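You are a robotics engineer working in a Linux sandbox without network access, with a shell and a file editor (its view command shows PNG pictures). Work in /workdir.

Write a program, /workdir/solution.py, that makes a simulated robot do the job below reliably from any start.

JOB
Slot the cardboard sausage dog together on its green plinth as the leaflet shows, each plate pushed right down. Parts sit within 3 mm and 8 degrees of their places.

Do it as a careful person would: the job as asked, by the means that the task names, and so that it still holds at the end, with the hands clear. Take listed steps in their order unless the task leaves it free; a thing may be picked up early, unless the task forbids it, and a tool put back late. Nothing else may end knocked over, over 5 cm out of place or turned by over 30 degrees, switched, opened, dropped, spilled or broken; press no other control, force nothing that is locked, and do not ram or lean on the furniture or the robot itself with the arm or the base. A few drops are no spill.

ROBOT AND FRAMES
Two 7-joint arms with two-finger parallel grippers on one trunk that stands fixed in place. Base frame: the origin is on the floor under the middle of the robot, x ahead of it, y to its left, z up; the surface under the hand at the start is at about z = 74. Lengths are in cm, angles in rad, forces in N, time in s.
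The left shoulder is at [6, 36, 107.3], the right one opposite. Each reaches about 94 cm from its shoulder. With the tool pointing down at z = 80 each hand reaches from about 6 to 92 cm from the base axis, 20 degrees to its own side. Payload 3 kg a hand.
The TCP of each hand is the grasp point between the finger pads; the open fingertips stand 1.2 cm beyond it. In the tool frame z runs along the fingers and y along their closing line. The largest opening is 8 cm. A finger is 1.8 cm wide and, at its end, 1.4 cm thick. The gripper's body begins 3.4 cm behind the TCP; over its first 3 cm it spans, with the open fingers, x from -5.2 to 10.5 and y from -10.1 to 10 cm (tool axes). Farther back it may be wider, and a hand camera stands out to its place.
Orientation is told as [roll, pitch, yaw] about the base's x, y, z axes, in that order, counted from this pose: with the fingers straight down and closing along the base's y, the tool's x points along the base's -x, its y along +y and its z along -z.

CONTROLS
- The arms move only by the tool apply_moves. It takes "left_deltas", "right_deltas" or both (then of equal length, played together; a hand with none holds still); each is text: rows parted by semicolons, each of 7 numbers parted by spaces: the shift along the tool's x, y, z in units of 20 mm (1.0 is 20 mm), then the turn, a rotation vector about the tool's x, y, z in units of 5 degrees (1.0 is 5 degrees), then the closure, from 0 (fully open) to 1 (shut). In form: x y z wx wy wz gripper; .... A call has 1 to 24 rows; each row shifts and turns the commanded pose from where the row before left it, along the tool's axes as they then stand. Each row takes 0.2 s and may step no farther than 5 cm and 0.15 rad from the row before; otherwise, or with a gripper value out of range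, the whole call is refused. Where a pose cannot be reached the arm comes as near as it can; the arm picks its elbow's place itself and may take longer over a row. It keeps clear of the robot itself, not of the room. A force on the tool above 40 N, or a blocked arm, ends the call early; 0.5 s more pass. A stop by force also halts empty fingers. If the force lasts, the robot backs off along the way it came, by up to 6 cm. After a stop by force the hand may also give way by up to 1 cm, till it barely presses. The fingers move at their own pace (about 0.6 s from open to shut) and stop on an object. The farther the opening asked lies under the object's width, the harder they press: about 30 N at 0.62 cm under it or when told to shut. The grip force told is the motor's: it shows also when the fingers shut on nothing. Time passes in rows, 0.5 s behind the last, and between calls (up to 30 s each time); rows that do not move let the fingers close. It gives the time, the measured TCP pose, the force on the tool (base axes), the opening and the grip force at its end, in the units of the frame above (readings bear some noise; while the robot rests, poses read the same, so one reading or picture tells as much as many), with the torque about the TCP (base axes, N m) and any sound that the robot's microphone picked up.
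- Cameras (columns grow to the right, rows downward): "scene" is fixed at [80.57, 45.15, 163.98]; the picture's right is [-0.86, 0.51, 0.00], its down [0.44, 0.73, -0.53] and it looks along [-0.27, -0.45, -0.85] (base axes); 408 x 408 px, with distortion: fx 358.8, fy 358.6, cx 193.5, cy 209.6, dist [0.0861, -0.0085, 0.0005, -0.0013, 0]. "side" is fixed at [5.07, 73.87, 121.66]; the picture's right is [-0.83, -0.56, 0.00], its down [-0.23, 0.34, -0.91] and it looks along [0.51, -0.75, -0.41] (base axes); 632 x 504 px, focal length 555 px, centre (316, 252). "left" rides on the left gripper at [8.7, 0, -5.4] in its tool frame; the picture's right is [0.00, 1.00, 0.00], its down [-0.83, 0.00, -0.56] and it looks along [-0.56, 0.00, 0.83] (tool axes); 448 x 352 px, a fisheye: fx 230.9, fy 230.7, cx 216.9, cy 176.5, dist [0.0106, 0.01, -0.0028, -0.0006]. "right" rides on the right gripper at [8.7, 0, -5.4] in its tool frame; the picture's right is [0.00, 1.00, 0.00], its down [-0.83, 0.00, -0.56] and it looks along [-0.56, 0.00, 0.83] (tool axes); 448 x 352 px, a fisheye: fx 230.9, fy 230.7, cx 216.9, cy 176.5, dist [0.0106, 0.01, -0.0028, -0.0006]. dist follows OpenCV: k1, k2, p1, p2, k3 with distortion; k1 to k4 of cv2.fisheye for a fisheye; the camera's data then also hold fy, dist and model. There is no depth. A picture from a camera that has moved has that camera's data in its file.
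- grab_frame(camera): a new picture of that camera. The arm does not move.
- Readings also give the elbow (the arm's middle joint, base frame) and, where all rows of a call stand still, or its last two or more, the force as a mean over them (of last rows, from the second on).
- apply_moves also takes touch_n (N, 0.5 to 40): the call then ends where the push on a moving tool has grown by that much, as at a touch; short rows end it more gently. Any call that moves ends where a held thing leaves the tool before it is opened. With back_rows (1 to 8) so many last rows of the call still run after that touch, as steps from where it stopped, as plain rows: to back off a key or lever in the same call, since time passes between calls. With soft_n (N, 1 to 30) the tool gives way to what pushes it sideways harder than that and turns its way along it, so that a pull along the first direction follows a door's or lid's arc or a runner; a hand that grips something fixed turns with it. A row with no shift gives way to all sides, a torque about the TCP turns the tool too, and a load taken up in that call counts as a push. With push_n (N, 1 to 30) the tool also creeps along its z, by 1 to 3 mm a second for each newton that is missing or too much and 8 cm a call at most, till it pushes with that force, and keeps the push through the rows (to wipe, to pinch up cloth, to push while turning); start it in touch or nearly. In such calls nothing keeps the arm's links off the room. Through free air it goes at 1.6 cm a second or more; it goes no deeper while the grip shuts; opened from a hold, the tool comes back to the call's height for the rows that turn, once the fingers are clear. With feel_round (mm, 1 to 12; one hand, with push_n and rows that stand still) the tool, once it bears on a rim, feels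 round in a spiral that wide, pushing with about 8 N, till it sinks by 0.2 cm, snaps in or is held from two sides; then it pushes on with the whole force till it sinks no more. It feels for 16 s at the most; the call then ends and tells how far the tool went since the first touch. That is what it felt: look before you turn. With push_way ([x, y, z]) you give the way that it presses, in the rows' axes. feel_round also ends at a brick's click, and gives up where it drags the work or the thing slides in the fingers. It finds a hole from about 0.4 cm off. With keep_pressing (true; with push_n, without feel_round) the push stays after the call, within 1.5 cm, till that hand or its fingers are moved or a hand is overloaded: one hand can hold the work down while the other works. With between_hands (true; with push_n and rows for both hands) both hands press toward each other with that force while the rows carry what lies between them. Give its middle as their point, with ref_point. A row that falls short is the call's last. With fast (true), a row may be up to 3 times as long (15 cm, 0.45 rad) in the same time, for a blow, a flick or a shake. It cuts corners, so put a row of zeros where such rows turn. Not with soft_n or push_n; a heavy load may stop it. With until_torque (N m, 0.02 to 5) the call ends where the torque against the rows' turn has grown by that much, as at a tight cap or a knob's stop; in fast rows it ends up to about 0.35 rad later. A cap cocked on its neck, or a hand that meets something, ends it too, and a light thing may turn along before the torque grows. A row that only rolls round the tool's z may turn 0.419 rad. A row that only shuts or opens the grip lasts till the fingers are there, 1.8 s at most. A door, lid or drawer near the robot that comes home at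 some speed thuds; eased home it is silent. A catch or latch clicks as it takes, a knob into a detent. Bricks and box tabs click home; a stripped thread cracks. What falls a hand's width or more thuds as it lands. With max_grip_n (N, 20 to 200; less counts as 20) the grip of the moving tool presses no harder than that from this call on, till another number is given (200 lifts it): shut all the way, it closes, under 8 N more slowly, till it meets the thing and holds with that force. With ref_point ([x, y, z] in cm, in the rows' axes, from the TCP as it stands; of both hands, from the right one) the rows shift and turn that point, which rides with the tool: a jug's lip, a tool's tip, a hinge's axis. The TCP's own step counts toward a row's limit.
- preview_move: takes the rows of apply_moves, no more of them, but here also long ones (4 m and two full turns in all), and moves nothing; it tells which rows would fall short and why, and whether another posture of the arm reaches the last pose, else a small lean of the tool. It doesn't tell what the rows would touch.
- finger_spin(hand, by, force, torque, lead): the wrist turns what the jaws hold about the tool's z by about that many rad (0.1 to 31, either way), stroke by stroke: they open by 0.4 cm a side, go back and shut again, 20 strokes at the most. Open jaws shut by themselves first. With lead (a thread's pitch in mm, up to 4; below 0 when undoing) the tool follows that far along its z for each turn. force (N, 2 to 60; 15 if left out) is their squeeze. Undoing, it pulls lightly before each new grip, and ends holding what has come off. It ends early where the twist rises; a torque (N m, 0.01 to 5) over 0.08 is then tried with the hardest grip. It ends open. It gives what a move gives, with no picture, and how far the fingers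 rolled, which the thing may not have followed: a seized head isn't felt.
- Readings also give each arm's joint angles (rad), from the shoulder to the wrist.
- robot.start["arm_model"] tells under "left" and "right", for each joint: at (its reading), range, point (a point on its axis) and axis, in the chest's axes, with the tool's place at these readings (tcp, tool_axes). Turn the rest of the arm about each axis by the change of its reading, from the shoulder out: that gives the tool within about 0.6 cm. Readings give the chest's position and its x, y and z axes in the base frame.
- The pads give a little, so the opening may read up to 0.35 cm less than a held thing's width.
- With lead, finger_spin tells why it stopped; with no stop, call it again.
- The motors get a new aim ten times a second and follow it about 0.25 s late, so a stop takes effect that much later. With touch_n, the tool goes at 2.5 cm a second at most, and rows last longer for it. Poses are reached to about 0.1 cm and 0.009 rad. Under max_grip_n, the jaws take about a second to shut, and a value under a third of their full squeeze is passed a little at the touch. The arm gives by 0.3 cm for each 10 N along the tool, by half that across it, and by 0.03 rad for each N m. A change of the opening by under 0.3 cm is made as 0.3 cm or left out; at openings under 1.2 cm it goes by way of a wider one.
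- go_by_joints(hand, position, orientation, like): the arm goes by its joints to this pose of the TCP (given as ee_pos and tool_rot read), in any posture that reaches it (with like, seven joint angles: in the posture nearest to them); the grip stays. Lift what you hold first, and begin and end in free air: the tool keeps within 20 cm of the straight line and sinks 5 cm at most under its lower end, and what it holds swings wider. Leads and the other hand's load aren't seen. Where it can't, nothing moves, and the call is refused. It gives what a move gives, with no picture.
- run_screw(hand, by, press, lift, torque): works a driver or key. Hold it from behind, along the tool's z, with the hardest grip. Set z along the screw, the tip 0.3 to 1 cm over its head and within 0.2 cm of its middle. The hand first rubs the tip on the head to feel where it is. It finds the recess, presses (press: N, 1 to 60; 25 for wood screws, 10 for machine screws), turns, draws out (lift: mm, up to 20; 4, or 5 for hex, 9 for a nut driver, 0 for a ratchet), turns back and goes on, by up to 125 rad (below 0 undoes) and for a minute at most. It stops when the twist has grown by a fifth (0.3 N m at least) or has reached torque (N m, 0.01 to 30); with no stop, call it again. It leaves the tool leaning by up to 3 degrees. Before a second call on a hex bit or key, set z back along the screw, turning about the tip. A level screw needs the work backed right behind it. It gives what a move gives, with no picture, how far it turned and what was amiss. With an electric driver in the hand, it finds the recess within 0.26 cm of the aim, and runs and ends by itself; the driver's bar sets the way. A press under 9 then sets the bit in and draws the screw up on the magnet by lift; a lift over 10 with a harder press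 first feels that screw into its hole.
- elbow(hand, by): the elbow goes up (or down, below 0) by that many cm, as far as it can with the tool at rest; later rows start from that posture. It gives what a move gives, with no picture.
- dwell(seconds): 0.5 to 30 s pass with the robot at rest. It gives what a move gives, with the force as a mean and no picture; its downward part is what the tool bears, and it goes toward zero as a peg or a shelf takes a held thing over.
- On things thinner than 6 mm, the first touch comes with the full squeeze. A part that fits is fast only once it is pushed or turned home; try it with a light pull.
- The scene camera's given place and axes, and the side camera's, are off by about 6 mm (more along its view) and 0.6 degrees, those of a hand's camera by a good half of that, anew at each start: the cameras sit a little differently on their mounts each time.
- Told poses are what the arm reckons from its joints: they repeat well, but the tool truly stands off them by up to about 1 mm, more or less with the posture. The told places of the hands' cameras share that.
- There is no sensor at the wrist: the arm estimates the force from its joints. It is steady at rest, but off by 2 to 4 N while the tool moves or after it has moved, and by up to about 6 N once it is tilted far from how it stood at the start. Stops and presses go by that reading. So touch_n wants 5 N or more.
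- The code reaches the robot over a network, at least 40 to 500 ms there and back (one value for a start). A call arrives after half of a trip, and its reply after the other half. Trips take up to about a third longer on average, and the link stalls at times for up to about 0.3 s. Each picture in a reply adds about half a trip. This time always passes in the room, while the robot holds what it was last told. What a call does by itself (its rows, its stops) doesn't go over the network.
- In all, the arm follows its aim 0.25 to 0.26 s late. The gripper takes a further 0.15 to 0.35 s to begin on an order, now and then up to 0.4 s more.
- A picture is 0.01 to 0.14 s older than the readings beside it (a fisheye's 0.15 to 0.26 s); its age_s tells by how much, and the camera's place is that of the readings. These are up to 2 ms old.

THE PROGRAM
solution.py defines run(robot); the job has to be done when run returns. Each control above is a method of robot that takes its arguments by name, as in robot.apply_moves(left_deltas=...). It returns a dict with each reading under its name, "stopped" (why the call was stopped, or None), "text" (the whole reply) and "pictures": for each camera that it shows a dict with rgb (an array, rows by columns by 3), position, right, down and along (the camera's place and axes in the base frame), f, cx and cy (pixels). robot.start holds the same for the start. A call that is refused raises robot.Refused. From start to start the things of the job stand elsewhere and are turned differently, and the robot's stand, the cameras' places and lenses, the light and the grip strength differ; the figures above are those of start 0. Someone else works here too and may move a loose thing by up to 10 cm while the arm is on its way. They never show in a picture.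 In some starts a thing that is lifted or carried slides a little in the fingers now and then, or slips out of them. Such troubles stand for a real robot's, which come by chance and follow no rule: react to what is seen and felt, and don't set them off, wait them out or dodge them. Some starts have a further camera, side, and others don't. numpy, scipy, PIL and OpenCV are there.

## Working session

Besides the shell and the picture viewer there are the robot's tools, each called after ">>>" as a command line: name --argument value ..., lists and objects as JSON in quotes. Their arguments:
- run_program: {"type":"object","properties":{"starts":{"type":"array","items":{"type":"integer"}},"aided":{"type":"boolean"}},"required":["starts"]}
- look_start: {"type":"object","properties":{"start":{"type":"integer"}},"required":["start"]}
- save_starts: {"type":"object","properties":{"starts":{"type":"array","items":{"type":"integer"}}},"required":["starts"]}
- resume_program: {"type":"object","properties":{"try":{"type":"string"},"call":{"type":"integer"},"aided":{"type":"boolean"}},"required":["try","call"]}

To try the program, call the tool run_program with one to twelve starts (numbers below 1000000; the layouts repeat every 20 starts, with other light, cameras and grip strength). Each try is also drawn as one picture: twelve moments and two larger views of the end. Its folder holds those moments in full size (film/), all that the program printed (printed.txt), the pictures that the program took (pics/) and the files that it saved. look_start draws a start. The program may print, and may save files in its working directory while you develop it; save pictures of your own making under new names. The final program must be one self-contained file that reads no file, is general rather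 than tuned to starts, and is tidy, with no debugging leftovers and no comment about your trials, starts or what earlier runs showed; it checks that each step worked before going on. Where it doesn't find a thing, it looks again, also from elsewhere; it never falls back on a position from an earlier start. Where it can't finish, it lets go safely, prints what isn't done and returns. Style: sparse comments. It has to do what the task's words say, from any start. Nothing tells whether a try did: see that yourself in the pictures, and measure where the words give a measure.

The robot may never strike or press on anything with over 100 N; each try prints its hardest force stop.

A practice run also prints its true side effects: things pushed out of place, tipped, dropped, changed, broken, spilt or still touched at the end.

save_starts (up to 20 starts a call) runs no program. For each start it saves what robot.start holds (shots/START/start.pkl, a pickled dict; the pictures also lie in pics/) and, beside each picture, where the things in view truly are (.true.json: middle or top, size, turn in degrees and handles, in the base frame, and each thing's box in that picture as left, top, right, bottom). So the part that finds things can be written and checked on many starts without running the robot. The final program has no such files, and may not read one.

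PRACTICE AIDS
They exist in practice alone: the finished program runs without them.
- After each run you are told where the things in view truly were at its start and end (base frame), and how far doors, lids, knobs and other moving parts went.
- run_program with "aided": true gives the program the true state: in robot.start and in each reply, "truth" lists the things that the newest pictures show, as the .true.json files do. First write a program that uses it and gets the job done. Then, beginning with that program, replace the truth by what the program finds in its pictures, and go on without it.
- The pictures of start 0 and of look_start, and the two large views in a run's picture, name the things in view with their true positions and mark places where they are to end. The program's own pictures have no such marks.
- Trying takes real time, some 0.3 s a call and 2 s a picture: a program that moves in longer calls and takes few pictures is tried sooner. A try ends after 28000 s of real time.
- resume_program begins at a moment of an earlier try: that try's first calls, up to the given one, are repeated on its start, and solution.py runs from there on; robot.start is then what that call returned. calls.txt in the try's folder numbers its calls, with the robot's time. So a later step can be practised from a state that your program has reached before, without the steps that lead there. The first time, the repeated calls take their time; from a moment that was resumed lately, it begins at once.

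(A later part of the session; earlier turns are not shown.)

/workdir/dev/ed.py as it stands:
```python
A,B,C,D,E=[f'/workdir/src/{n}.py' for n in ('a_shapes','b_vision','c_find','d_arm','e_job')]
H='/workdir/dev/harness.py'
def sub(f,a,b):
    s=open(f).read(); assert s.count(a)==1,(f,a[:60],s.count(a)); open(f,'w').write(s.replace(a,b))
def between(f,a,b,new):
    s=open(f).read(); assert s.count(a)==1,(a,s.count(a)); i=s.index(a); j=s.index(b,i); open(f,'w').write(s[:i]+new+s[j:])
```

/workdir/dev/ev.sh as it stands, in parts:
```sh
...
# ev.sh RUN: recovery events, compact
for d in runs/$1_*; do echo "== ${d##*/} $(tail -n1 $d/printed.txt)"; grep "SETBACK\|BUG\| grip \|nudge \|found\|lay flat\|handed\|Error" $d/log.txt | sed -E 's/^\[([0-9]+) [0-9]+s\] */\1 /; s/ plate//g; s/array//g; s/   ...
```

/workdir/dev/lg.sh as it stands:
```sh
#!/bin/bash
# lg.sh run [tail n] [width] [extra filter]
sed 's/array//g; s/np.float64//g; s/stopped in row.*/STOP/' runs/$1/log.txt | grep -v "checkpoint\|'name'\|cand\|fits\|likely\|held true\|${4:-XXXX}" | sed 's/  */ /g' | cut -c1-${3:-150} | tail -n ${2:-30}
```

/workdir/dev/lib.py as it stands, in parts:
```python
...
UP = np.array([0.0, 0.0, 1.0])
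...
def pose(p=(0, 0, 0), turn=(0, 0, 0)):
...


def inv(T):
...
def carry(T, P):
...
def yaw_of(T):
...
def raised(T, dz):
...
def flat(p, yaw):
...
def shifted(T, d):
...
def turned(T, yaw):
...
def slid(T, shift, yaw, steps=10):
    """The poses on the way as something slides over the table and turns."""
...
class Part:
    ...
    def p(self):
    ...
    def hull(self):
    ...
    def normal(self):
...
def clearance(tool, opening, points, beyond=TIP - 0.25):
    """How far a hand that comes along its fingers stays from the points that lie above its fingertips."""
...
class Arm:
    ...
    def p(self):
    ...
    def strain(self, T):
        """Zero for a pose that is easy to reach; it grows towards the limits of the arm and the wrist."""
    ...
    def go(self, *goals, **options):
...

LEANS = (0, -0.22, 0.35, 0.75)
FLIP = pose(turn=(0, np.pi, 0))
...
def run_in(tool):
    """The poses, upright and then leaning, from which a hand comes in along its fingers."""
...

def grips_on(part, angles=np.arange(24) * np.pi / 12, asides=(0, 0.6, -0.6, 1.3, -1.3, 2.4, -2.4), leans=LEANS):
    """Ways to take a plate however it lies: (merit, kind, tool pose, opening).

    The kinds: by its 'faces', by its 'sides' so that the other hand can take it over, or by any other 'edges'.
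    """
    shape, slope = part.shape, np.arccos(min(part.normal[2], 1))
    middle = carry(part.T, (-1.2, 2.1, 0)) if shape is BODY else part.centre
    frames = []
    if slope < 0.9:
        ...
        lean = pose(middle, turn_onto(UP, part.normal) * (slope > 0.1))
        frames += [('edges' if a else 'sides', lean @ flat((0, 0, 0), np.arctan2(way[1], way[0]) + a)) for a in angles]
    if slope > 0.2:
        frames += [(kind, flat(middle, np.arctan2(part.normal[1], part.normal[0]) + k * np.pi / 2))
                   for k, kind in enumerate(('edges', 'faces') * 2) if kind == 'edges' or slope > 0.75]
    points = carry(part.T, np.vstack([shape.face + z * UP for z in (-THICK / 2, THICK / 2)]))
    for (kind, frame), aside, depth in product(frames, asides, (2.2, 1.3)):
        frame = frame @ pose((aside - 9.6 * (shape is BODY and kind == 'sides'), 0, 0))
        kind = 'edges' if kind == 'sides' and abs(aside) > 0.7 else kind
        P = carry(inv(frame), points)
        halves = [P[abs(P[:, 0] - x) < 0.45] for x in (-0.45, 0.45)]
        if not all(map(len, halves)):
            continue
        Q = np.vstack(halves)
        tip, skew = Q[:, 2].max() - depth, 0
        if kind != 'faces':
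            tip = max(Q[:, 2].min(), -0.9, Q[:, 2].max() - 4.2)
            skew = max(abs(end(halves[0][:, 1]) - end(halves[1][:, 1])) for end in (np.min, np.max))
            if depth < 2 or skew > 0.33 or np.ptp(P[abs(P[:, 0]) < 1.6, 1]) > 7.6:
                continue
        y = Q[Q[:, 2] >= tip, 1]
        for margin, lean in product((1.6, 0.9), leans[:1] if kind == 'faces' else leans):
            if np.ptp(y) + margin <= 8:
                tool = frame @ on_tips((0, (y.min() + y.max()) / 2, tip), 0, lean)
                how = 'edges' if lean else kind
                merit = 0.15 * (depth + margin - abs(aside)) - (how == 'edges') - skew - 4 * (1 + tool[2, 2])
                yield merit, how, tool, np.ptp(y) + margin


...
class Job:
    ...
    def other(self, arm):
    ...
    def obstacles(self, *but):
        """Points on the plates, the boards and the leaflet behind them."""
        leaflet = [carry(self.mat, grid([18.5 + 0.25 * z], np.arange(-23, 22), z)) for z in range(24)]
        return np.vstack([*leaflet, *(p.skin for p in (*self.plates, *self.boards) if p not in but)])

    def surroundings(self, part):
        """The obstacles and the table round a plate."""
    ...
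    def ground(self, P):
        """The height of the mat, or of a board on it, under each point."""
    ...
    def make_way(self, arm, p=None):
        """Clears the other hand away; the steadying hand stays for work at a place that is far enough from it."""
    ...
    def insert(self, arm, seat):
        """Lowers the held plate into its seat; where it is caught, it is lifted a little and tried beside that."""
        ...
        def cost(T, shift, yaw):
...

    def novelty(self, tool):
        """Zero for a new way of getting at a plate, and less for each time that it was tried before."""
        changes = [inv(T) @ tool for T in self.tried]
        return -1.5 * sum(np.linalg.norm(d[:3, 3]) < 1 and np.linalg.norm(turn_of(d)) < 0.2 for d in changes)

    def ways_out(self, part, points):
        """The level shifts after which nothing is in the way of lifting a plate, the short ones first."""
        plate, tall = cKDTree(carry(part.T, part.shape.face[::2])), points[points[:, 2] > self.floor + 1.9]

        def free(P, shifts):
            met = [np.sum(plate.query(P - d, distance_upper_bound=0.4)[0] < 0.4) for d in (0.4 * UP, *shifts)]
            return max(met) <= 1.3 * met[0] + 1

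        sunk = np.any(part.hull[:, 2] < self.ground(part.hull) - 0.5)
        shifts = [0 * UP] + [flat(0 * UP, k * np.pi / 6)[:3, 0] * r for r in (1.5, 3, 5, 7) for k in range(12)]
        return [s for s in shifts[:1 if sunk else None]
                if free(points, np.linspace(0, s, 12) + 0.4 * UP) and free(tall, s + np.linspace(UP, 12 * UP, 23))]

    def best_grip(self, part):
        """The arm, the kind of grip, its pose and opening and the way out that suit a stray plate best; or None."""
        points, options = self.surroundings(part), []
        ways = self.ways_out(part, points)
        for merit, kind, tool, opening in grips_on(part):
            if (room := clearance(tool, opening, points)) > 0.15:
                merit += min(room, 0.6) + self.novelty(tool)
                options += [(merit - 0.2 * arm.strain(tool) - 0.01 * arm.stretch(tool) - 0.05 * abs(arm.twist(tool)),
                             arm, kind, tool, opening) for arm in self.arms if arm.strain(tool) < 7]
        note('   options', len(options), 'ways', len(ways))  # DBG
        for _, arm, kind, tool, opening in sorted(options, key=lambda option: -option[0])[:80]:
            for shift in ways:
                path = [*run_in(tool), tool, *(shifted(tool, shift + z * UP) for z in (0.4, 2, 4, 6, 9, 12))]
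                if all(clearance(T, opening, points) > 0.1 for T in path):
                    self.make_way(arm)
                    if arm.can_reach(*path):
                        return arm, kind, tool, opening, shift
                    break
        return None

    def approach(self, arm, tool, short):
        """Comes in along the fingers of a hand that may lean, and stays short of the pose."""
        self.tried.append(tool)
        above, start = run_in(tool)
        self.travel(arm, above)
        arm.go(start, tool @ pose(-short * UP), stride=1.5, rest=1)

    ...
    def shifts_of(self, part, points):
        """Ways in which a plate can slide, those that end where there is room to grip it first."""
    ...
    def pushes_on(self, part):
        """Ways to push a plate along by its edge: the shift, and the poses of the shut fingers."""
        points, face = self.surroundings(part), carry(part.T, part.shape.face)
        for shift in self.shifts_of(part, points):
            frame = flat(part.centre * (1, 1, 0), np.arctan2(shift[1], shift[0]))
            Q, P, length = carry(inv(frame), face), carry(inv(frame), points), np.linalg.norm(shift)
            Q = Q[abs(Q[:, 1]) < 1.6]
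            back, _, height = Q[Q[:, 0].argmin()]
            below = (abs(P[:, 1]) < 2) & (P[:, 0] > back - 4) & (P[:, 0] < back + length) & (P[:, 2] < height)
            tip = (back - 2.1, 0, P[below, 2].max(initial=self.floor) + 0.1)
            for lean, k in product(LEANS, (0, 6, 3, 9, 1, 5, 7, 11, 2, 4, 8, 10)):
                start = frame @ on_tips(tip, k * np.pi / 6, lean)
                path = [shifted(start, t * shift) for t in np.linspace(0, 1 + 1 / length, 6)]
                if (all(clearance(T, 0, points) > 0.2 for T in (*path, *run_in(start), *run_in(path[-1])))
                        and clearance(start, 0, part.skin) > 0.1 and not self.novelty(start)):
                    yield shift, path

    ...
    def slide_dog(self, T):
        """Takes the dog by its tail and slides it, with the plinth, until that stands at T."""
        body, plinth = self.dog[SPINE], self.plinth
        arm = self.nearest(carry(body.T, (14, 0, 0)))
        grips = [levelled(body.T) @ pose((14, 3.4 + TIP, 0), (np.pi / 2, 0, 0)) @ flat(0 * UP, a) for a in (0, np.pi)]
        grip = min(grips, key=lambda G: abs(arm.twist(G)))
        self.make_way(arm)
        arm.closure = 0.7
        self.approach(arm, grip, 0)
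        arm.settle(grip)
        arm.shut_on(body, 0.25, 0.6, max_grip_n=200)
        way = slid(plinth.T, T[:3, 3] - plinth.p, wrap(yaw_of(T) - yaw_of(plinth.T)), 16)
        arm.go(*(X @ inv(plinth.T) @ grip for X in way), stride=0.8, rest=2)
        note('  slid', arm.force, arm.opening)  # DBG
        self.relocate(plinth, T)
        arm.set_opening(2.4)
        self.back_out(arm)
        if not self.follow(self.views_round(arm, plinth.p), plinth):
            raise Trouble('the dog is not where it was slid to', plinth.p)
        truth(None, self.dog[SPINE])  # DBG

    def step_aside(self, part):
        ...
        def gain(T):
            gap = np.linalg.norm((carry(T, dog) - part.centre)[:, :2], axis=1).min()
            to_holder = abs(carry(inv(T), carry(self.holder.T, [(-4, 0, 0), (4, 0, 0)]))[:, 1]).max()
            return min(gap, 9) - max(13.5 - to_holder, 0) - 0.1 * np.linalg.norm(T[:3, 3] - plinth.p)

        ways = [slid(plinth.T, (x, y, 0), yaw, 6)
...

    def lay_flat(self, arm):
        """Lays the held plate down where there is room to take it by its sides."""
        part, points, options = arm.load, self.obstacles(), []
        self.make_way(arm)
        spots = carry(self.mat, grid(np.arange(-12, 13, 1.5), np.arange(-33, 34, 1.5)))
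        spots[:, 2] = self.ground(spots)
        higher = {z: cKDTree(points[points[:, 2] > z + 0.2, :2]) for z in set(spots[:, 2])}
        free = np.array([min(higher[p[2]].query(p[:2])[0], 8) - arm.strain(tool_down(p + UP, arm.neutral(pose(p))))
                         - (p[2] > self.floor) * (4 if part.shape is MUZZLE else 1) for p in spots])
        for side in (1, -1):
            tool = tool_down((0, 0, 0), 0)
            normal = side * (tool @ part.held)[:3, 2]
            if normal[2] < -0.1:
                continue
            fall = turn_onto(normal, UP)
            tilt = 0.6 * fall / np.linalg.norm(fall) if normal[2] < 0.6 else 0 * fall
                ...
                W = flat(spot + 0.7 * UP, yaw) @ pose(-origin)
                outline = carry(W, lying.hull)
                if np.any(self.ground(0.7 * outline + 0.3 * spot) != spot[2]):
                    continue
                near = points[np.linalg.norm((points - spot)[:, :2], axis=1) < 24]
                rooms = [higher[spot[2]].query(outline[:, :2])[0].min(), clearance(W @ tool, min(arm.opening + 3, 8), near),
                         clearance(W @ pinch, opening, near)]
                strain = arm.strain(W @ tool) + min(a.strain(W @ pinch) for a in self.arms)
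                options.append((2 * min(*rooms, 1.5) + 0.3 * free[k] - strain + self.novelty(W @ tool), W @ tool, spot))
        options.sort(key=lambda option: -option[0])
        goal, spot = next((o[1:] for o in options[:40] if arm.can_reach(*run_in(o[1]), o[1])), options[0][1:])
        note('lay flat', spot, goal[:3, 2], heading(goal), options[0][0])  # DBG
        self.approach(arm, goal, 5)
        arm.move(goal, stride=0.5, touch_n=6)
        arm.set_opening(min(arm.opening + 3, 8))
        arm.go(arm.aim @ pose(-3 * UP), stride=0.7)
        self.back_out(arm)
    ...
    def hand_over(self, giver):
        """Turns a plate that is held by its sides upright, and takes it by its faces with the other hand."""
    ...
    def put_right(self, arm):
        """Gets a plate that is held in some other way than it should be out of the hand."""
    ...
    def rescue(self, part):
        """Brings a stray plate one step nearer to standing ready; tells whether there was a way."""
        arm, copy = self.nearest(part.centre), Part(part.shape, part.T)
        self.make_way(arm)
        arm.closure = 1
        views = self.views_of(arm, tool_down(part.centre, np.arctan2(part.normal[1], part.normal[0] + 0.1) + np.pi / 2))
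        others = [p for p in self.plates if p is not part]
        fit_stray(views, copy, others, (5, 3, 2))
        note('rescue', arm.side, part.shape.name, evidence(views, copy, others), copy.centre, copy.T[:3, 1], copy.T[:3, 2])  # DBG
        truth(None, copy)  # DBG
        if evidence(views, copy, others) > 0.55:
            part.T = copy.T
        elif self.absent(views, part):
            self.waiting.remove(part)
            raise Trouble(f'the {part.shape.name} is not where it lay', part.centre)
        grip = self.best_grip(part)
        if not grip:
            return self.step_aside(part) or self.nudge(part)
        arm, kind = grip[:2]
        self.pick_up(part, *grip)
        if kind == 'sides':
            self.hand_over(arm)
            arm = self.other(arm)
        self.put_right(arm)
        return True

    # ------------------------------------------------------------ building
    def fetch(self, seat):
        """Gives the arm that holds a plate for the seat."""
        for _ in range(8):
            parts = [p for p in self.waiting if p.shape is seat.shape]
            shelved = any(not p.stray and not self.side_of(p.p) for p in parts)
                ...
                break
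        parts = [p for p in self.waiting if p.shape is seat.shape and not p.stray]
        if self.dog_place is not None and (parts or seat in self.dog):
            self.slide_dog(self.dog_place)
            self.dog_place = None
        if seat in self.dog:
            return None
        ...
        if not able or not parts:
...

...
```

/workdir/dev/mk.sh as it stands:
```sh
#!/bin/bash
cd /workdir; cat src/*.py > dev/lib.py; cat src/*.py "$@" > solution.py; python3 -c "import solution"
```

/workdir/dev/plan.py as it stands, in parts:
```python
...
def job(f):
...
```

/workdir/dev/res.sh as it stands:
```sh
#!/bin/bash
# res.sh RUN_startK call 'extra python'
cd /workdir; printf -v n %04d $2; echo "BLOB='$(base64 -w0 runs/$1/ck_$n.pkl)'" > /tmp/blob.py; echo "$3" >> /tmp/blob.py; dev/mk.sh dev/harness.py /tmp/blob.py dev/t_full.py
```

View /tmp/a.png

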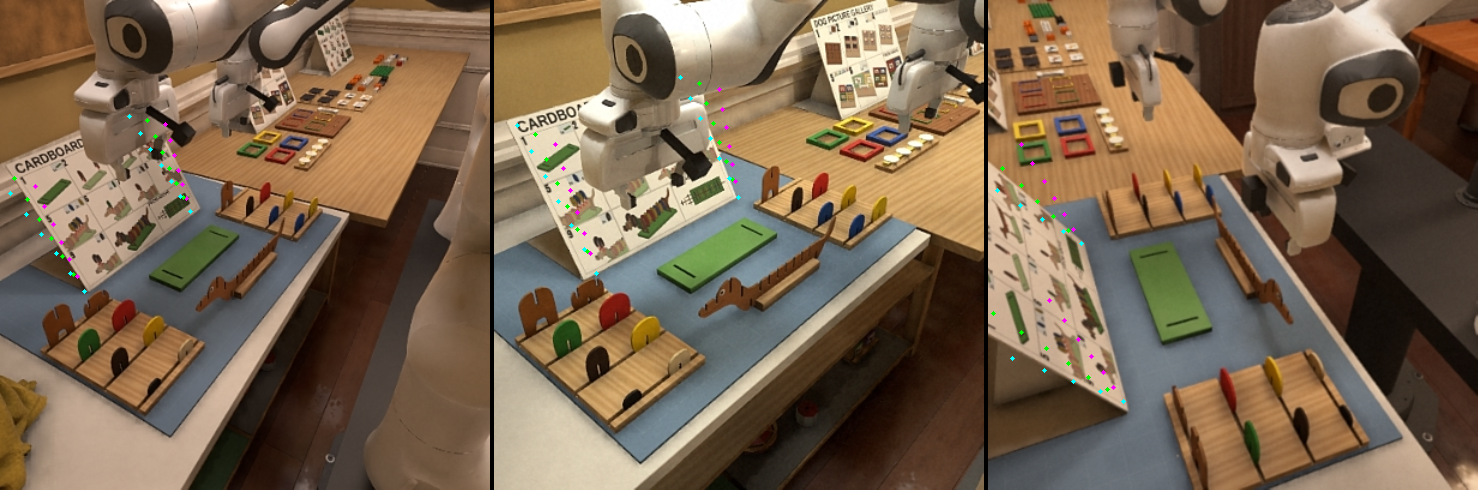

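```bash
cd /workdir; PYTHONPATH=dev python3 - <<'E'
from ed import *
sub(E,"18.5 + 0.25 * z","18.5 + 0.55 * z")
sub(E,"LEANS = (0, -0.22, 0.35, 0.75)","LEANS = (0, -0.22, 0.35, 0.55, 0.75)\nASIDES = (0, 0.6, -0.6, 1.3, -1.3, 2.0, -2.0, 2.6, -2.6)")
sub(E,"asides=(0, 0.6, -0.6, 1.3, -1.3, 2.4, -2.4), leans","asides=ASIDES, leans")
sub(E,"skew > 0.33 or","skew > 0.55 or")
sub(E,"leans[:1] if kind == 'faces' else leans)","leans)")
sub(E,"how = 'edges' if lean else kind","how = 'edges' if lean and kind == 'sides' else kind")
sub(E,"- (how == 'edges') - skew -","- (how == 'edges') - 2 * skew -")
sub(E,"        kind = 'edges' if kind == 'sides' and abs(aside) > 0.7 else kind\n","        kind = 'edges' if kind == 'sides' and abs(aside) > 0.7 else kind\n")
between(E,"        sunk = np.any(","    def best_grip",'''        def cost(shift):
            return 0.3 * np.linalg.norm(shift) - min(around.query((part.hull + shift)[:, :2])[0].min(), 2)

        around = cKDTree(tall[:, :2])
        sunk = part.normal[2] < 0.5 and np.any(part.hull[:, 2] < self.ground(part.hull) - 0.5)
        shifts = [0 * UP] + [flat(0 * UP, k * np.pi / 6)[:3, 0] * r for r in (1.5, 3, 5, 7) for k in range(12)]
        return [s for s in sorted(shifts[:1 if sunk else None], key=cost)
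                if free(points, np.linspace(0, s, 12) + 0.4 * UP) and free(tall, s + np.linspace(UP, 12 * UP, 23))]

''')
sub(E,"in the way of lifting a plate, the short ones first.","in the way of lifting a plate, the best first.")
sub(E,"path = [*run_in(tool), tool, *(shifted(tool, shift + z * UP) for z in (0.4, 2, 4, 6, 9, 12))]",
"path = [*run_in(tool), tool, *slid(raised(tool, 0.4), shift, 0, 3),\n                        *(shifted(tool, shift + z * UP) for z in (2, 4, 6, 9, 12))]")
sub(E,"""        for shift in self.shifts_of(part, points):
            frame = flat(part.centre * (1, 1, 0), np.arctan2(shift[1], shift[0]))
""","""        for aside, shift in product((0, 2, -2), self.shifts_of(part, points)):
            frame = flat(part.centre * (1, 1, 0), np.arctan2(shift[1], shift[0])) @ pose((0, aside, 0))
""")
sub(E,"""            Q = Q[abs(Q[:, 1]) < 1.6]
""","""            if not np.any(abs(Q[:, 1]) < 0.3):
                continue
            Q = Q[abs(Q[:, 1]) < 1.6]
""")
E
dev/mk.sh; python3 dev/plan.py 026_start{102,103,104,108,109,110,111,113}: 2>&1 | cut -c1-200
```

```text
== 026_start102 0374 dog 1 leg plate in plinth [ 14.18 -12.04  -1.07] n [0.03 0.03 1.  ]
   options 0 ways 6
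nudge left leg plate [48.42 -6.4  74.88] [-1.45  0.39  0.  ] [55.52 -7.72 76.24] [-0.37 -0.37 -0.85] 0.7853981633974476
   3.6s
== 026_start103 0810 dog 15 ear plate in plinth [-21.51  -4.15  -1.2 ] n [-0.03  0.03  1.  ]
   options 0 ways 27
step aside 2.6357002297997827 9.0 [ 0. -0.  0.] -23.999999999999982
   1.1s
== 026_start104 0382 dog 11 head plate in plinth [-14.83  -4.2   -0.32] n [-0.01  0.29  0.96]
   options 0 ways 16
step aside 2.167172089437484 8.119195955318432 [ 2. -4.  0.] -18.0
   1.4s
== 026_start109 0571 dog 11 head plate in plinth [-11.43  -3.05   2.58] n [0.43 0.9  0.  ]
   options 8 ways 17
nudge left head plate [63.95 24.24 78.61] [-2.59  9.66  0.  ] [61.62 21.91 77.67] [ 0.66  0.18 -0.73] 3.4033920413889422
   2.8s
== 026_start110 0287 dog 5 red rib in plinth [3.08 3.08 0.33] n [-0.03 -0.01  1.  ]
   options 0 ways 17
no way False
== 026_start111 0177 dog 1 leg plate in plinth [ 8.25  8.38 -1.13] n [ 0.07 -0.    1.  ]
   options 19 ways 44
  grip right leg plate edges [72.93 -4.17 75.82] [ 0.18  0.12 -0.98] 0.5905154919529767 6.468902502173167 [0. 0. 0.]
   0.8s
== 026_start113 0438 dog 10 collar in plinth [-15.01   2.57   1.83] n [-0.04  1.    0.02]
   options 2 ways 17
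step aside 2.1801355579892285 6.610459145006954 [ 4. -4.  0.] -23.999999999999996
   0.6s
```

```bash
cd /workdir; cat > /tmp/t.py <<'E'
import sys; sys.path.insert(0,'/workdir/dev')
from plan import *
J=job('runs/026_start110/ck_0287.pkl'); p=[p for p in J.waiting if p.stray][0]; P=J.surroundings(p); B=inv(J.plinth.T)
print(carry(inv(J.mat),J.plinth.p), np.degrees(yaw_of(J.plinth.T)), J.plinth.p, (B@p.T)[:3,1])
o=sorted(((clearance(t,w,P),m,k,t,w) for m,k,t,w in grips_on(p)),key=lambda r:-r[0])
for c,m,k,t,w in o[:6]:
    d=[clearance(t,w,P[i:i+1]) for i in range(len(P))]; i=np.argmin(d)
    print(round(c,2),round(m,2),k,(B@t)[:3,3],(B@t)[:3,2],(B@t)[:3,0],round(w,1),'hit',carry(B,P[i]),carry(inv(t),P[i]),[round(a.strain(t),1) for a in J.arms])
E
python3 /tmp/t.py
```

```text
[ 6.45 -4.05  1.42] -103.24764503779362 [69.05  0.6  76.01] [ 0.54 -0.84 -0.03]
0.59 -1.87 edges [2.82 5.02 1.63] [ 0.03 -0.52 -0.85] [ 0.04 -0.85  0.52] 7.6 hit [-7.6   2.84  6.38] [ 3.89 10.52 -3.18] [np.float64(16.9), np.float64(12.3)]
0.59 -1.97 edges [2.82 5.02 1.63] [ 0.03 -0.52 -0.85] [ 0.04 -0.85  0.52] 6.9 hit [-7.6   2.84  6.38] [ 3.89 10.52 -3.18] [np.float64(16.9), np.float64(12.3)]
0.04 -1.71 edges [2.96 4.32 1.61] [ 0.03 -0.52 -0.85] [ 0.04 -0.85  0.52] 7.8 hit [-6.8   2.84  6.38] [ 3.34  9.82 -3.54] [np.float64(16.3), np.float64(11.7)]
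0.04 -1.81 edges [2.96 4.32 1.61] [ 0.03 -0.52 -0.85] [ 0.04 -0.85  0.52] 7.1 hit [-6.8   2.84  6.38] [ 3.34  9.82 -3.54] [np.float64(16.3), np.float64(11.7)]
-0.29 -1.52 edges [2.83 4.79 1.57] [ 0.02 -0.34 -0.94] [ 0.05 -0.94  0.34] 7.6 hit [1.51 0.4  7.08] [ 5.95  1.54 -3.69] [np.float64(12.5), np.float64(8.4)]
-0.29 -1.63 edges [2.83 4.79 1.57] [ 0.02 -0.34 -0.94] [ 0.05 -0.94  0.34] 6.9 hit [1.51 0.4  7.08] [ 5.95  1.54 -3.69] [np.float64(12.5), np.float64(8.4)]
```

```bash
cd /workdir; PYTHONPATH=dev python3 - <<'E'
from ed import *
sub(E,"""            to_holder = abs(carry(inv(T), carry(self.holder.T, [(-4, 0, 0), (4, 0, 0)]))[:, 1]).max()
            return min(gap, 9) - max(13.5 - to_holder, 0) - 0.1 * np.linalg.norm(T[:3, 3] - plinth.p)
""","""            return min(gap, 9) - 0.1 * np.linalg.norm(T[:3, 3] - plinth.p)
""")
sub(E,"    def lay_flat(self, arm):",'''    def step_back(self):
        if self.dog_place is not None:
            self.slide_dog(self.dog_place)
            self.dog_place = None

    def lay_flat(self, arm):''')
sub(E,"""        part, points, options = arm.load, self.obstacles(), []
        self.make_way(arm)
""","""        part, points, options = arm.load, self.obstacles(), []
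        if self.dog_place is not None:
            back = self.dog_place @ inv(self.plinth.T)
            points = np.vstack([points, *(carry(back, p.skin) for p in (self.plinth, *self.dog.values()))])
        self.make_way(arm)
""")
sub(E,"""        if self.dog_place is not None and (parts or seat in self.dog):
            self.slide_dog(self.dog_place)
            self.dog_place = None
""","""        if parts or seat in self.dog:
            self.step_back()
""")
sub(E,"""        if kind == 'sides':
            self.hand_over(arm)
            arm = self.other(arm)
        self.put_right(arm)
        return True
""","""        if self.dog_place is not None:
            self.lay_flat(arm)
            self.step_back()
        elif kind == 'sides':
            self.hand_over(arm)
            self.put_right(self.other(arm))
        else:
            self.put_right(arm)
        return True
""")
E
dev/res.sh 026_start104 382 'UNTIL=12'
```

```text
(no output)
```

>>> resume_program --try "runs/026_start104" --call 382 --aided true

```text
start 104: the program ran to its end; ended at 1113 s after 183 calls; force stops 0; side effects: sausage rib is still touched; picture: runs/029_start104/film.png
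truly, at the start (base frame, cm): green plinth middle [61.5, 7.3, 75.3], turned 80.0 degrees; body plate middle [47.2, 4.4, 79.8], turned -91.0 degrees; leg plate middle [68.2, 37.4, 79.4], turned -91.0 degrees; leg plate middle [67.5, -20.6, 79.4], turned -91.0 degrees; red rib middle [60.7, 28.7, 78.2], turned -91.0 degrees; yellow rib middle [53.3, 28.8, 77.9], turned -91.0 degrees; red rib middle [60.0, -29.3, 78.2], turned -91.0 degrees; yellow rib middle [52.6, -29.2, 77.9], turned -91.0 degrees; blue rib middle [45.3, -20.3, 77.7], turned -91.0 degrees; yellow rib middle [45.2, -29.1, 77.9], turned -91.0 degrees; blue rib middle [52.7, -20.4, 77.7], turned -91.0 degrees; green collar middle [60.8, 37.5, 78.4], turned -91.0 degrees; head plate middle [68.1, 28.6, 77.7], turned -91.0 degrees; muzzle plate middle [45.9, 28.9, 77.0], turned -91.0 degrees; nose plate middle [46.0, 37.7, 76.5], turned -91.0 degrees; ear plate middle [53.4, 37.6, 78.2], turned -91.0 degrees
truly, at the end (base frame, cm): green plinth middle [61.8, 2.7, 75.3], turned 59.0 degrees; body plate middle [63.4, 5.4, 83.4], turned -121.0 degrees; leg plate middle [66.7, 10.9, 79.4], turned -31.0 degrees; leg plate middle [56.9, -5.6, 79.4], turned 149.0 degrees; red rib middle [65.5, 8.9, 81.0], turned -31.0 degrees; yellow rib middle [64.2, 6.8, 81.0], turned -31.0 degrees; red rib middle [63.0, 4.8, 81.0], turned 149.0 degrees; yellow rib middle [59.4, -1.4, 81.0], turned -31.0 degrees; blue rib middle [60.6, 0.7, 81.0], turned 149.0 degrees; yellow rib middle [61.8, 2.7, 81.0], turned 149.0 degrees; blue rib middle [58.1, -3.5, 81.0], turned 150.0 degrees; green collar middle [67.9, 13.0, 82.8], turned -28.0 degrees; head plate middle [69.4, 15.4, 85.9], turned 149.0 degrees; muzzle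 plate middle [45.9, 28.9, 77.0], turned -91.0 degrees; nose plate middle [46.0, 37.7, 76.5], turned -91.0 degrees; ear plate middle [53.4, 37.6, 78.2], turned -91.0 degrees
Enough('until') 12 565 1113 drops 0
```

```bash
cd /workdir; dev/lg.sh 029_start104 60 170
```

```text
[386 735s] rescue left head plate 0.86 [63.99 18.56 75.69] [-0.02 -0.96 0.29] [-0.02 0.29 0.96]
[386 735s] true-est head plate [ 0.01 -0.16 -0.09] dyaw -0.3 tilt 72
[386 735s] options 0 ways 16
[386 735s] step aside 2.43 8.09 [ 2. -4. 0.] -18.0
[394 754s] slid [ 0.7 3.4 -0.7] 0.38
[406 775s] follow plinth [(0.18), (0.7)] [-0.27 -0.92 0.02] [-0.02 0.03 3.95]
[406 775s] true-est body plate [ 0.02 -0.06 -0. ] dyaw -0.4 tilt 0
[407 779s] unwind right [-1.92 0.41 1.96 2.53 -0.51 0.84 -0.37]
[408 785s] unwound [ 0.81 -0.23 -0.77 2.56 -0.24 0.76 -0.57] None [ 49.89 -34.06 96.67]
[418 802s] follow plinth [(0.76), (0.73)] [-0.04 -0.02 -0.01] [-0.02 -0.03 -0.2 ]
[418 802s] follow holder [(0.97), (0.94)] [ 0.02 -0.07 0. ] [-0. -0.04 0. ]
[418 802s] found head plate [64.29 18.32 74.94] [ 0.07 -1. -0.04] [ 0.05 -0.04 1. ]
[418 802s] true-est head plate [ 0.01 -0.12 -0.14] dyaw -0.3 tilt 90
[422 816s] rescue left head plate 0.75 [64.36 18.29 74.87] [ 0.09 -1. -0.02] [ 0.05 -0.02 1. ]
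[422 816s] true-est head plate [-0.06 -0.09 -0.07] dyaw -1.1 tilt 90
[422 816s] options 278 ways 46
[423 816s] grip left head plate sides [64.46 18.3 75.77] [ 0. 0. -1.] -1.48 7.61 [0. 0. 0.]
[430 828s] down -0.04 None
[431 831s] shut 6.1
[434 838s] lay flat [53.92 16.24 74.62] [ 0. 0. -1.] -0.0 5.31
[450 872s] follow plinth [(0.71), (0.68)] [-0.02 0.07 0. ] [ 0.01 -0.03 -0.05]
[450 872s] follow holder [(0.96), (0.93)] [0.01 0.02 0.01] [-0. -0.01 0.1 ]
[450 872s] found head plate [53.8 16.42 74.92] [ 1. -0. -0.02] [-0.02 0.03 -1. ]
[450 872s] true-est head plate [ 0.1 -0.02 -0.12] dyaw 0.2 tilt 90
[451 882s] unwind left [-2.25 0.29 2.1 2.53 -0.36 0.79 -0.67]
[452 888s] unwound [ 0.47 -0.19 -0.61 2.54 -0.16 0.76 -0.81] None [49.99 42.02 96.7 ]
[458 900s] slid [ 0.9 -2.9 0.7] 0.38
[470 920s] follow plinth [(0.22), (0.63)] [ 0.37 1. -0. ] [ 0.03 0.03 -3.93]
[470 920s] true-est body plate [-0.01 -0.08 -0. ] dyaw -0.5 tilt 0
[475 930s] rescue left head plate 0.93 [53.78 16.38 74.89] [ 1. -0.01 -0.01] [-0.01 0.02 -1. ]
[475 930s] true-est head plate [ 0.12 0.02 -0.09] dyaw 0.6 tilt 90
[475 930s] options 1174 ways 49
[476 930s] grip left head plate edges [53.68 16.38 75.89] [ 0. 0. -1.] 4.7 6.81 [0. 0. 0.]
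[482 942s] down 0.05 None
[483 944s] shut 5.35
[486 951s] lay flat [ 45.73 -19.61 76.02] [ 0. 0. -1.] 4.71 5.1
[503 988s] follow plinth [(0.89), (0.86)] [ 0.04 -0.02 -0. ] [ 0.02 -0.01 -0.26]
[503 988s] follow holder [(0.96), (0.93)] [ 0.01 -0.08 -0.02] [ 0. -0. 0.17]
[503 988s] found head plate [ 45.65 -19.62 76.25] [ 1. 0. -0.04] [ 0.04 -0. 1. ]
[503 988s] true-est head plate [ 0.05 0.02 -0.05] dyaw -0.0 tilt 90
[508 1003s] rescue right head plate 0.78 [ 45.7 -19.61 76.2 ] [ 1. 0. -0.01] [ 0.01 -0. 1. ]
[508 1003s] true-est head plate [ 0. 0.01 -0. ] dyaw -0.2 tilt 90
[508 1003s] options 1610 ways 49
[509 1003s] grip right head plate sides [ 45.7 -19.51 77.23] [ 0. 0. -1.] 0.0 7.6 [0. 0. 0.]
[517 1015s] down 0.03 None
[518 1017s] shut 6.1
[526 1040s] handed 0.38 6.1 [0.2 3.2 1.1] [-3.7 1.7 -1. ]
[533 1059s] touch -0.08
[535 1060s] measure holder 0.86 [ 0. 0.03 -0.01] [ 0. 0.01 -0.54]
[538 1065s] sink 0.05 of 0.0 (1.15, 1.15, 1.15) [-0.5 2.7 1.3]
[545 1077s] take left head plate 0.94 [ 0.19 -0.12 0.06] [ 0.11 -0.31 -0.01]
[545 1077s] true-est head plate [-0. 0.04 0.07] dyaw 0.4 tilt 0
[554 1098s] press -0.07 [-0.1 2. 6.3]
[555 1098s] measure body plate 0.81 [-0.1 0.01 -0.02] [0.07 0.02 0. ]
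[560 1106s] sink 1.8 of 1.85 (2.17, 2.6100000000000003, 4.78) [0.8 1.3 1.9]
[564 1112s] press -0.07 [1.1 1.4 6.8]
[565 1113s] final head plate [ 0. -0.03 0. ] dyaw -0.2 tilt 0
[565 1113s] EXC Enough('until') 
```

```bash
cd /workdir; PYTHONPATH=dev python3 - <<'E'
from ed import *
sub(E,"""    def novelty(self, tool):
        \"\"\"Zero for a new way of getting at a plate, and less for each time that it was tried before.\"\"\"
        changes = [inv(T) @ tool for T in self.tried]
""","""    def novelty(self, tool, load=None):
        \"\"\"Zero for a new way of getting at a place, and less for each time that it was tried before.\"\"\"
        changes = [inv(T) @ tool for T, loaded in self.tried if loaded == bool(load)]
""")
sub(E,"self.tried.append(tool)","self.tried.append((tool, bool(arm.load)))")
sub(E,"""                options.append((2 * min(*rooms, 1.5) + 0.3 * free[k] - strain + self.novelty(W @ tool), W @ tool, spot))""",
"""                merit = 2 * min(*rooms, 1.5) + 0.3 * free[k] - strain + self.novelty(W @ tool, part)
                options.append((merit, W @ tool, spot))""")
sub(E,"""        arm.go(*(X @ inv(plinth.T) @ grip for X in way), stride=0.8, rest=2)
""","""        lead = -0.06 * np.clip(carry(inv(plinth.T) @ T, (-9.6, 0, 0))[1], -1, 1)  # the pads give as the dog swings
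        arm.go(*(turned(X @ inv(plinth.T) @ grip, lead) for X in way), stride=0.8, rest=2)
""")
E
sed -i 's/ grip \\|nudge /step aside\\| grip \\|nudge /' dev/ev.sh; sed -i 's/s\/nudge .\*\/NUDGE\/;/s\/nudge .*\/NUDGE\/; s\/step aside.*\/ASIDE\/;/' dev/ev.sh; dev/res.sh 026_start113 438 'UNTIL=11'
```

```text
(no output)
```

>>> resume_program --try "runs/026_start113" --call 438 --aided true

```text
start 113: the program ran to its end; ended at 1212 s after 209 calls; force stops 1, the hardest at 40 N; side effects: sausage rib is still touched; picture: runs/030_start113/film.png
truly, at the start (base frame, cm): green plinth middle [69.8, 9.3, 75.3], turned 106.0 degrees; body plate middle [53.9, 7.2, 79.8], turned -95.0 degrees; leg plate middle [77.3, 38.5, 79.4], turned -95.0 degrees; leg plate middle [72.2, -19.2, 79.4], turned -95.0 degrees; red rib middle [69.1, 30.4, 78.2], turned -95.0 degrees; yellow rib middle [61.8, 31.1, 77.9], turned -95.0 degrees; red rib middle [64.1, -27.4, 78.2], turned -95.0 degrees; yellow rib middle [56.7, -26.7, 77.9], turned -95.0 degrees; blue rib middle [50.1, -17.3, 77.7], turned -95.0 degrees; yellow rib middle [49.3, -26.1, 77.9], turned -95.0 degrees; blue rib middle [57.5, -17.9, 77.7], turned -95.0 degrees; green collar middle [69.9, 39.2, 78.4], turned -95.0 degrees; head plate middle [76.5, 29.8, 77.7], turned -95.0 degrees; muzzle plate middle [54.4, 31.7, 77.0], turned -95.0 degrees; nose plate middle [55.2, 40.5, 76.5], turned -95.0 degrees; ear plate middle [62.5, 39.8, 78.2], turned -95.0 degrees
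truly, at the end (base frame, cm): green plinth middle [70.8, 5.6, 75.3], turned 109.0 degrees; body plate middle [69.8, 8.6, 83.4], turned -71.0 degrees; leg plate middle [67.7, 14.7, 79.4], turned 19.0 degrees; leg plate middle [74.0, -3.4, 79.4], turned -161.0 degrees; red rib middle [68.5, 12.5, 81.0], turned 19.0 degrees; yellow rib middle [69.3, 10.2, 81.0], turned 19.0 degrees; red rib middle [70.1, 7.9, 81.0], turned -161.0 degrees; yellow rib middle [72.4, 1.1, 81.0], turned -161.0 degrees; blue rib middle [71.7, 3.4, 81.0], turned 18.0 degrees; yellow rib middle [70.9, 5.7, 81.0], turned -161.0 degrees; blue rib middle [73.2, -1.1, 81.0], turned -160.0 degrees; green collar middle [66.9, 17.0, 82.8], turned 19.0 degrees; head plate middle [76.6, 29.7, 77.7], turned -95.0 degrees; muzzle plate middle [54.4, 31.7, 77.0], turned -95.0 degrees; nose plate middle [55.2, 40.5, 76.5], turned -95.0 degrees; ear plate middle [62.6, 39.8, 78.2], turned -95.0 degrees
Enough('until') 11 647 1212 drops 0
```

```bash
cd /workdir; dev/lg.sh 030_start113 40 140 'true-est\|holder\|unw'; dev/res.sh 026_start109 571 'UNTIL=12'
```

```text
[450 831s] slid [-0.8 3.8 0.6] 0.41
[462 850s] follow plinth [(0.42), (0.71)] [-0.35 -0.12 0.01] [-0.04 0.14 1.45]
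[473 870s] follow plinth [(0.79), (0.76)] [-0.01 0.06 -0.03] [0.02 0.01 0.1 ]
[473 870s] found collar [65.77 20.17 77.93] [ 0. -0. 1.] [ 0.04 -1. -0. ]
[477 882s] rescue left collar 0.95 [65.71 20.15 77.93] [ 0. -0.02 1. ] [ 0.03 -1. -0.02]
[477 882s] options 196 ways 40
[478 882s] grip left collar faces [65.72 20.12 80.18] [ 0. 0. -1.] 0.03 2.03 [0. 0. 0.]
[482 893s] down -0.03 None
[483 894s] shut 0.37
[486 901s] lay flat [ 52.44 -18.44 76.02] [-0. -0.56 -0.83] 0.0 5.1
[503 940s] follow plinth [(0.81), (0.79)] [0.04 0.09 0. ] [-0.01 0.09 -0.5 ]
[503 940s] found collar [ 52.47 -18.78 76.34] [ 0.01 1. -0. ] [0.01 0. 1. ]
[511 959s] slid [ 2.7 -4.3 3.5] 0.51
[523 979s] follow plinth [(0.13), (0.17)] [ 0.46 0.21 -0. ] [ 0.03 -0.01 -2.07]
[523 979s] SETBACK the dog is not where it was slid to [69.7 5.49 76.07]
[534 1001s] follow plinth [(0.13), (0.19)] [ 0.42 0.28 -0. ] [ 0.03 0.06 -2.32]
[539 1012s] rescue right collar 0.9 [ 52.42 -18.77 76.32] [ 0.03 1. -0.02] [0.01 0.02 1. ]
[539 1012s] options 1117 ways 49
[540 1012s] grip right collar sides [ 52.32 -18.77 77.34] [ 0. 0. -1.] 1.54 5.8 [0. 0. 0.]
[545 1021s] down 0.1 None
[546 1023s] shut 4.32
[549 1030s] lay flat [ 51.19 -15.33 76.02] [ 0. 0. -1.] 0.52 5.1
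[565 1062s] found collar [ 51.09 -15.18 76.23] [ 0.86 0.5 -0. ] [-0.01 0.01 -1. ]
[571 1078s] slid [ 0.9 -3.8 3.5] 0.48
[583 1098s] follow plinth [(0.19), (0.4)] [ 0.43 0.84 -0. ] [ 0.05 0.06 -4.43]
[588 1108s] rescue right collar 0.88 [ 51.07 -15.21 76.27] [0.86 0.51 0.01] [ 0. 0. -1.]
[588 1108s] options 1538 ways 49
[589 1108s] grip right collar sides [ 51.12 -15.29 77.31] [ 0. 0. -1.] 0.53 5.8 [0. 0. 0.]
[594 1116s] down 0.08 None
[595 1118s] shut 4.32
[606 1141s] handed 0.37 4.32 [ 0.7 2.5 -0.3] [ 0.5 -2.2 4.1]
[613 1157s] touch -0.1
[617 1162s] sink 0.02 of 0.0 (1.15, 1.15, 1.15) [-1.2 0.9 1.7]
[624 1173s] take left collar 0.97 [-0.13 -0.1 -0.02] [ 0.1 -0.13 0.03]
[636 1198s] press -0.09 [-1.1 -0.3 6.3]
[637 1198s] measure body plate 0.88 [-0.18 -0.08 -0.19] [-0.33 -0.89 -0.11]
[642 1205s] sink 0.41 of 0.4 (3.37, 2.1699999999999995, 5.539999999999999) [-0.3 2.1 1.6]
[646 1211s] press -0.09 [0. 3.2 8. ]
[647 1212s] final collar [ 0.11 -0. 0.02] dyaw -0.4 tilt 1
[647 1212s] EXC Enough('until') 
```

>>> resume_program --try "runs/026_start109" --call 571 --aided true

```text
start 109: the program ran to its end; ended at 1086 s after 42 calls; force stops 0; side effects: none; picture: runs/031_start109/film.png
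truly, at the start (base frame, cm): green plinth middle [67.6, 13.9, 75.3], turned -87.0 degrees; body plate middle [52.5, 15.2, 79.8], turned -87.0 degrees; leg plate middle [71.3, 49.5, 79.4], turned -87.0 degrees; leg plate middle [74.4, -8.4, 79.4], turned -87.0 degrees; red rib middle [64.4, 40.4, 78.2], turned -87.0 degrees; yellow rib middle [57.0, 40.0, 77.9], turned -87.0 degrees; red rib middle [67.5, -17.6, 78.2], turned -87.0 degrees; yellow rib middle [60.1, -18.0, 77.9], turned -87.0 degrees; blue rib middle [52.2, -9.6, 77.7], turned -87.0 degrees; yellow rib middle [52.7, -18.3, 77.9], turned -87.0 degrees; blue rib middle [59.6, -9.2, 77.7], turned -87.0 degrees; green collar middle [64.0, 49.1, 78.4], turned -87.0 degrees; head plate middle [71.8, 40.7, 77.7], turned -87.0 degrees; muzzle plate middle [49.6, 39.6, 77.0], turned -87.0 degrees; nose plate middle [49.2, 48.4, 76.5], turned -87.0 degrees; ear plate middle [56.6, 48.8, 78.2], turned -87.0 degrees
truly, at the end (base frame, cm): green plinth middle [67.5, 12.9, 75.3], turned -87.0 degrees; body plate middle [67.5, 16.0, 83.4], turned -87.0 degrees; leg plate middle [67.1, 22.5, 79.4], turned 3.0 degrees; leg plate middle [68.2, 3.3, 79.4], turned -177.0 degrees; red rib middle [67.3, 20.1, 81.0], turned 3.0 degrees; yellow rib middle [67.4, 17.7, 81.0], turned 3.0 degrees; red rib middle [67.5, 15.3, 81.0], turned 3.0 degrees; yellow rib middle [67.6, 12.9, 81.0], turned 3.0 degrees; blue rib middle [68.0, 5.8, 81.0], turned -177.0 degrees; yellow rib middle [67.9, 8.1, 81.0], turned -177.0 degrees; blue rib middle [67.8, 10.5, 81.0], turned -177.0 degrees; green collar middle [67.0, 24.9, 82.8], turned -4.0 degrees; head plate middle [64.2, 25.1, 78.7], turned -47.0 degrees; muzzle plate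 middle [49.6, 39.6, 77.0], turned -87.0 degrees; nose plate middle [49.2, 48.4, 76.5], turned -87.0 degrees; ear plate middle [56.6, 48.7, 78.2], turned -87.0 degrees
Enough('stuck') 11 613 1086 drops 0
```

```bash
cd /workdir; dev/lg.sh 031_start109 40 140 'true-est\|holder\|unw'
```

```text
[575 989s] rescue left head plate 0.94 [64.01 24.25 78.64] [-0.01 0. 1. ] [-0.43 -0.9 -0. ]
[575 989s] options 8 ways 15
[576 989s] nudge left head plate [64.01 24.25 78.64] [-2.59 9.66 0. ] [61.68 21.91 77.67] [ 0.66 0.18 -0.73] 3.4
[581 1008s] nudged False 0 [ 1.31 -4.73 0.08] left hand out of reach, approached as far as the arm can [ 2.2 -2. -0.2]
[592 1028s] follow plinth [(0.74), (0.7)] [ 0.12 -0.03 0. ] [-0.04 0.01 -0.06]
[592 1028s] found head plate [64.16 25. 78.6 ] [0.03 0.05 1. ] [-0.73 -0.68 0.06]
[597 1043s] rescue left head plate 0.94 [64.12 25.06 78.67] [0.04 0.07 1. ] [-0.73 -0.68 0.08]
[597 1043s] options 0 ways 14
[597 1043s] SETBACK no head plate is to be had None
[601 1052s] rescue left head plate 0.95 [64.16 25.1 78.6 ] [0.04 0.07 1. ] [-0.73 -0.68 0.08]
[601 1052s] options 0 ways 15
[601 1052s] SETBACK no head plate is to be had None
[605 1063s] rescue left head plate 0.93 [64.15 25.07 78.64] [0.04 0.07 1. ] [-0.73 -0.68 0.08]
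[605 1063s] options 0 ways 13
[605 1063s] SETBACK no head plate is to be had None
[609 1074s] rescue left head plate 0.93 [64.17 25.06 78.58] [0.04 0.07 1. ] [-0.73 -0.68 0.08]
[609 1074s] options 0 ways 18
[609 1074s] SETBACK no head plate is to be had None
[613 1086s] rescue left head plate 0.9 [64.16 25.02 78.63] [0.03 0.08 1. ] [-0.73 -0.68 0.08]
[613 1086s] options 0 ways 14
[613 1086s] SETBACK no head plate is to be had None
[613 1086s] EXC Enough('stuck') 
```

```bash
cd /workdir; grep -n "step aside\|slid\|true-est body\|true-est green\|SOUND\|SETBACK" runs/030_start113/log.txt | cut -c1-170; cat dev/tr.py; python3 dev/tr.py runs/030_start113 440 600 plinth body 2>&1 | awk 'NR%3==0' | cut -c1-160 | head -24
```

```text
4:[442 809s] step aside 2.14 6.6 [ 4. -4.  0.] -24.0
7:[450 831s]   slid [-0.8  3.8  0.6] 0.41
9:[462 850s]   true-est body plate [ 0.04 -0.   -0.06] dyaw -0.2 tilt 0
31:[511 959s]   slid [ 2.7 -4.3  3.5] 0.51
33:[523 979s] SETBACK the dog is not where it was slid to [69.7   5.49 76.07]
50:[571 1078s]   slid [ 0.9 -3.8  3.5] 0.48
52:[583 1098s]   true-est body plate [ 0.26  0.08 -0.06] dyaw -1.3 tilt 0
import sys; sys.path.insert(0,'/workdir/dev')
from off import *
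run,lo,hi=sys.argv[1],int(sys.argv[2]),int(sys.argv[3]); names=sys.argv[4:]
for f in sorted(glob.glob(f'runs/{run}/v_*.pkl')):
    n=int(f[-8:-4])
    if lo<=n<=hi:
        d=ld(f); print(n,d['side'][0],' | '.join(f"{t['name'][:4]} {t['centre']} {t['yaw']:.0f} t{t['tilt']}" for t in d['truth'] if any(k in t['name'] for k in names)))
```

```bash
cd /workdir; python3 dev/tr.py 030_start113 438 600 plinth body 2>&1 | awk 'NR%3==1' | cut -c1-160 | head -24; sed -n '/^44[0-9] \|^45[01] \|^50[4-9] \|^51[0-2] /p' runs/030_start113/calls.txt | cut -c1-120
```

```text
440 l gree [69.8, 5.5, 75.3] 115 t0 | body [68.4, 8.3, 83.4] -65 t0
457 r gree [73.6, 1.9, 75.3] 92 t0 | body [73.5, 5.0, 83.4] -88 t0
466 l gree [73.6, 1.9, 75.3] 92 t0 | body [73.5, 5.0, 83.4] -88 t0
473 l gree [73.6, 1.9, 75.3] 92 t0 | body [73.5, 5.0, 83.4] -88 t0
496 r gree [73.6, 1.9, 75.3] 92 t0 | body [73.5, 5.0, 83.4] -88 t0
503 r gree [73.6, 1.9, 75.3] 92 t0 | body [73.5, 5.0, 83.4] -88 t0
520 r gree [71.0, 5.4, 75.3] 108 t0 | body [70.1, 8.3, 83.4] -72 t0
529 l gree [71.0, 5.4, 75.3] 108 t0 | body [70.1, 8.3, 83.4] -72 t0
537 r gree [71.0, 5.4, 75.3] 108 t0 | body [70.1, 8.3, 83.4] -72 t0
560 r gree [71.0, 5.4, 75.3] 108 t0 | body [70.1, 8.3, 83.4] -72 t0
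576 r gree [70.8, 5.6, 75.3] 109 t0 | body [69.8, 8.5, 83.4] -71 t0
583 r gree [70.8, 5.6, 75.3] 109 t0 | body [69.8, 8.5, 83.4] -71 t0
440 806.4 s grab_frame
441 809.1 s apply_moves
442 809.1 s grab_frame
443 812.9 s apply_moves
444 818.2 s go_by_joints
445 820.9 s apply_moves
446 823.5 s apply_moves
447 824.3 s apply_moves
448 825.1 s apply_moves
449 826.5 s apply_moves
450 830.6 s apply_moves
451 832.0 s apply_moves
504 947.4 s apply_moves
505 950.0 s apply_moves
506 950.8 s apply_moves
507 951.6 s apply_moves
508 952.3 s apply_moves
509 953.1 s apply_moves
510 954.5 s apply_moves
511 958.7 s apply_moves
512 960.5 s apply_moves
```

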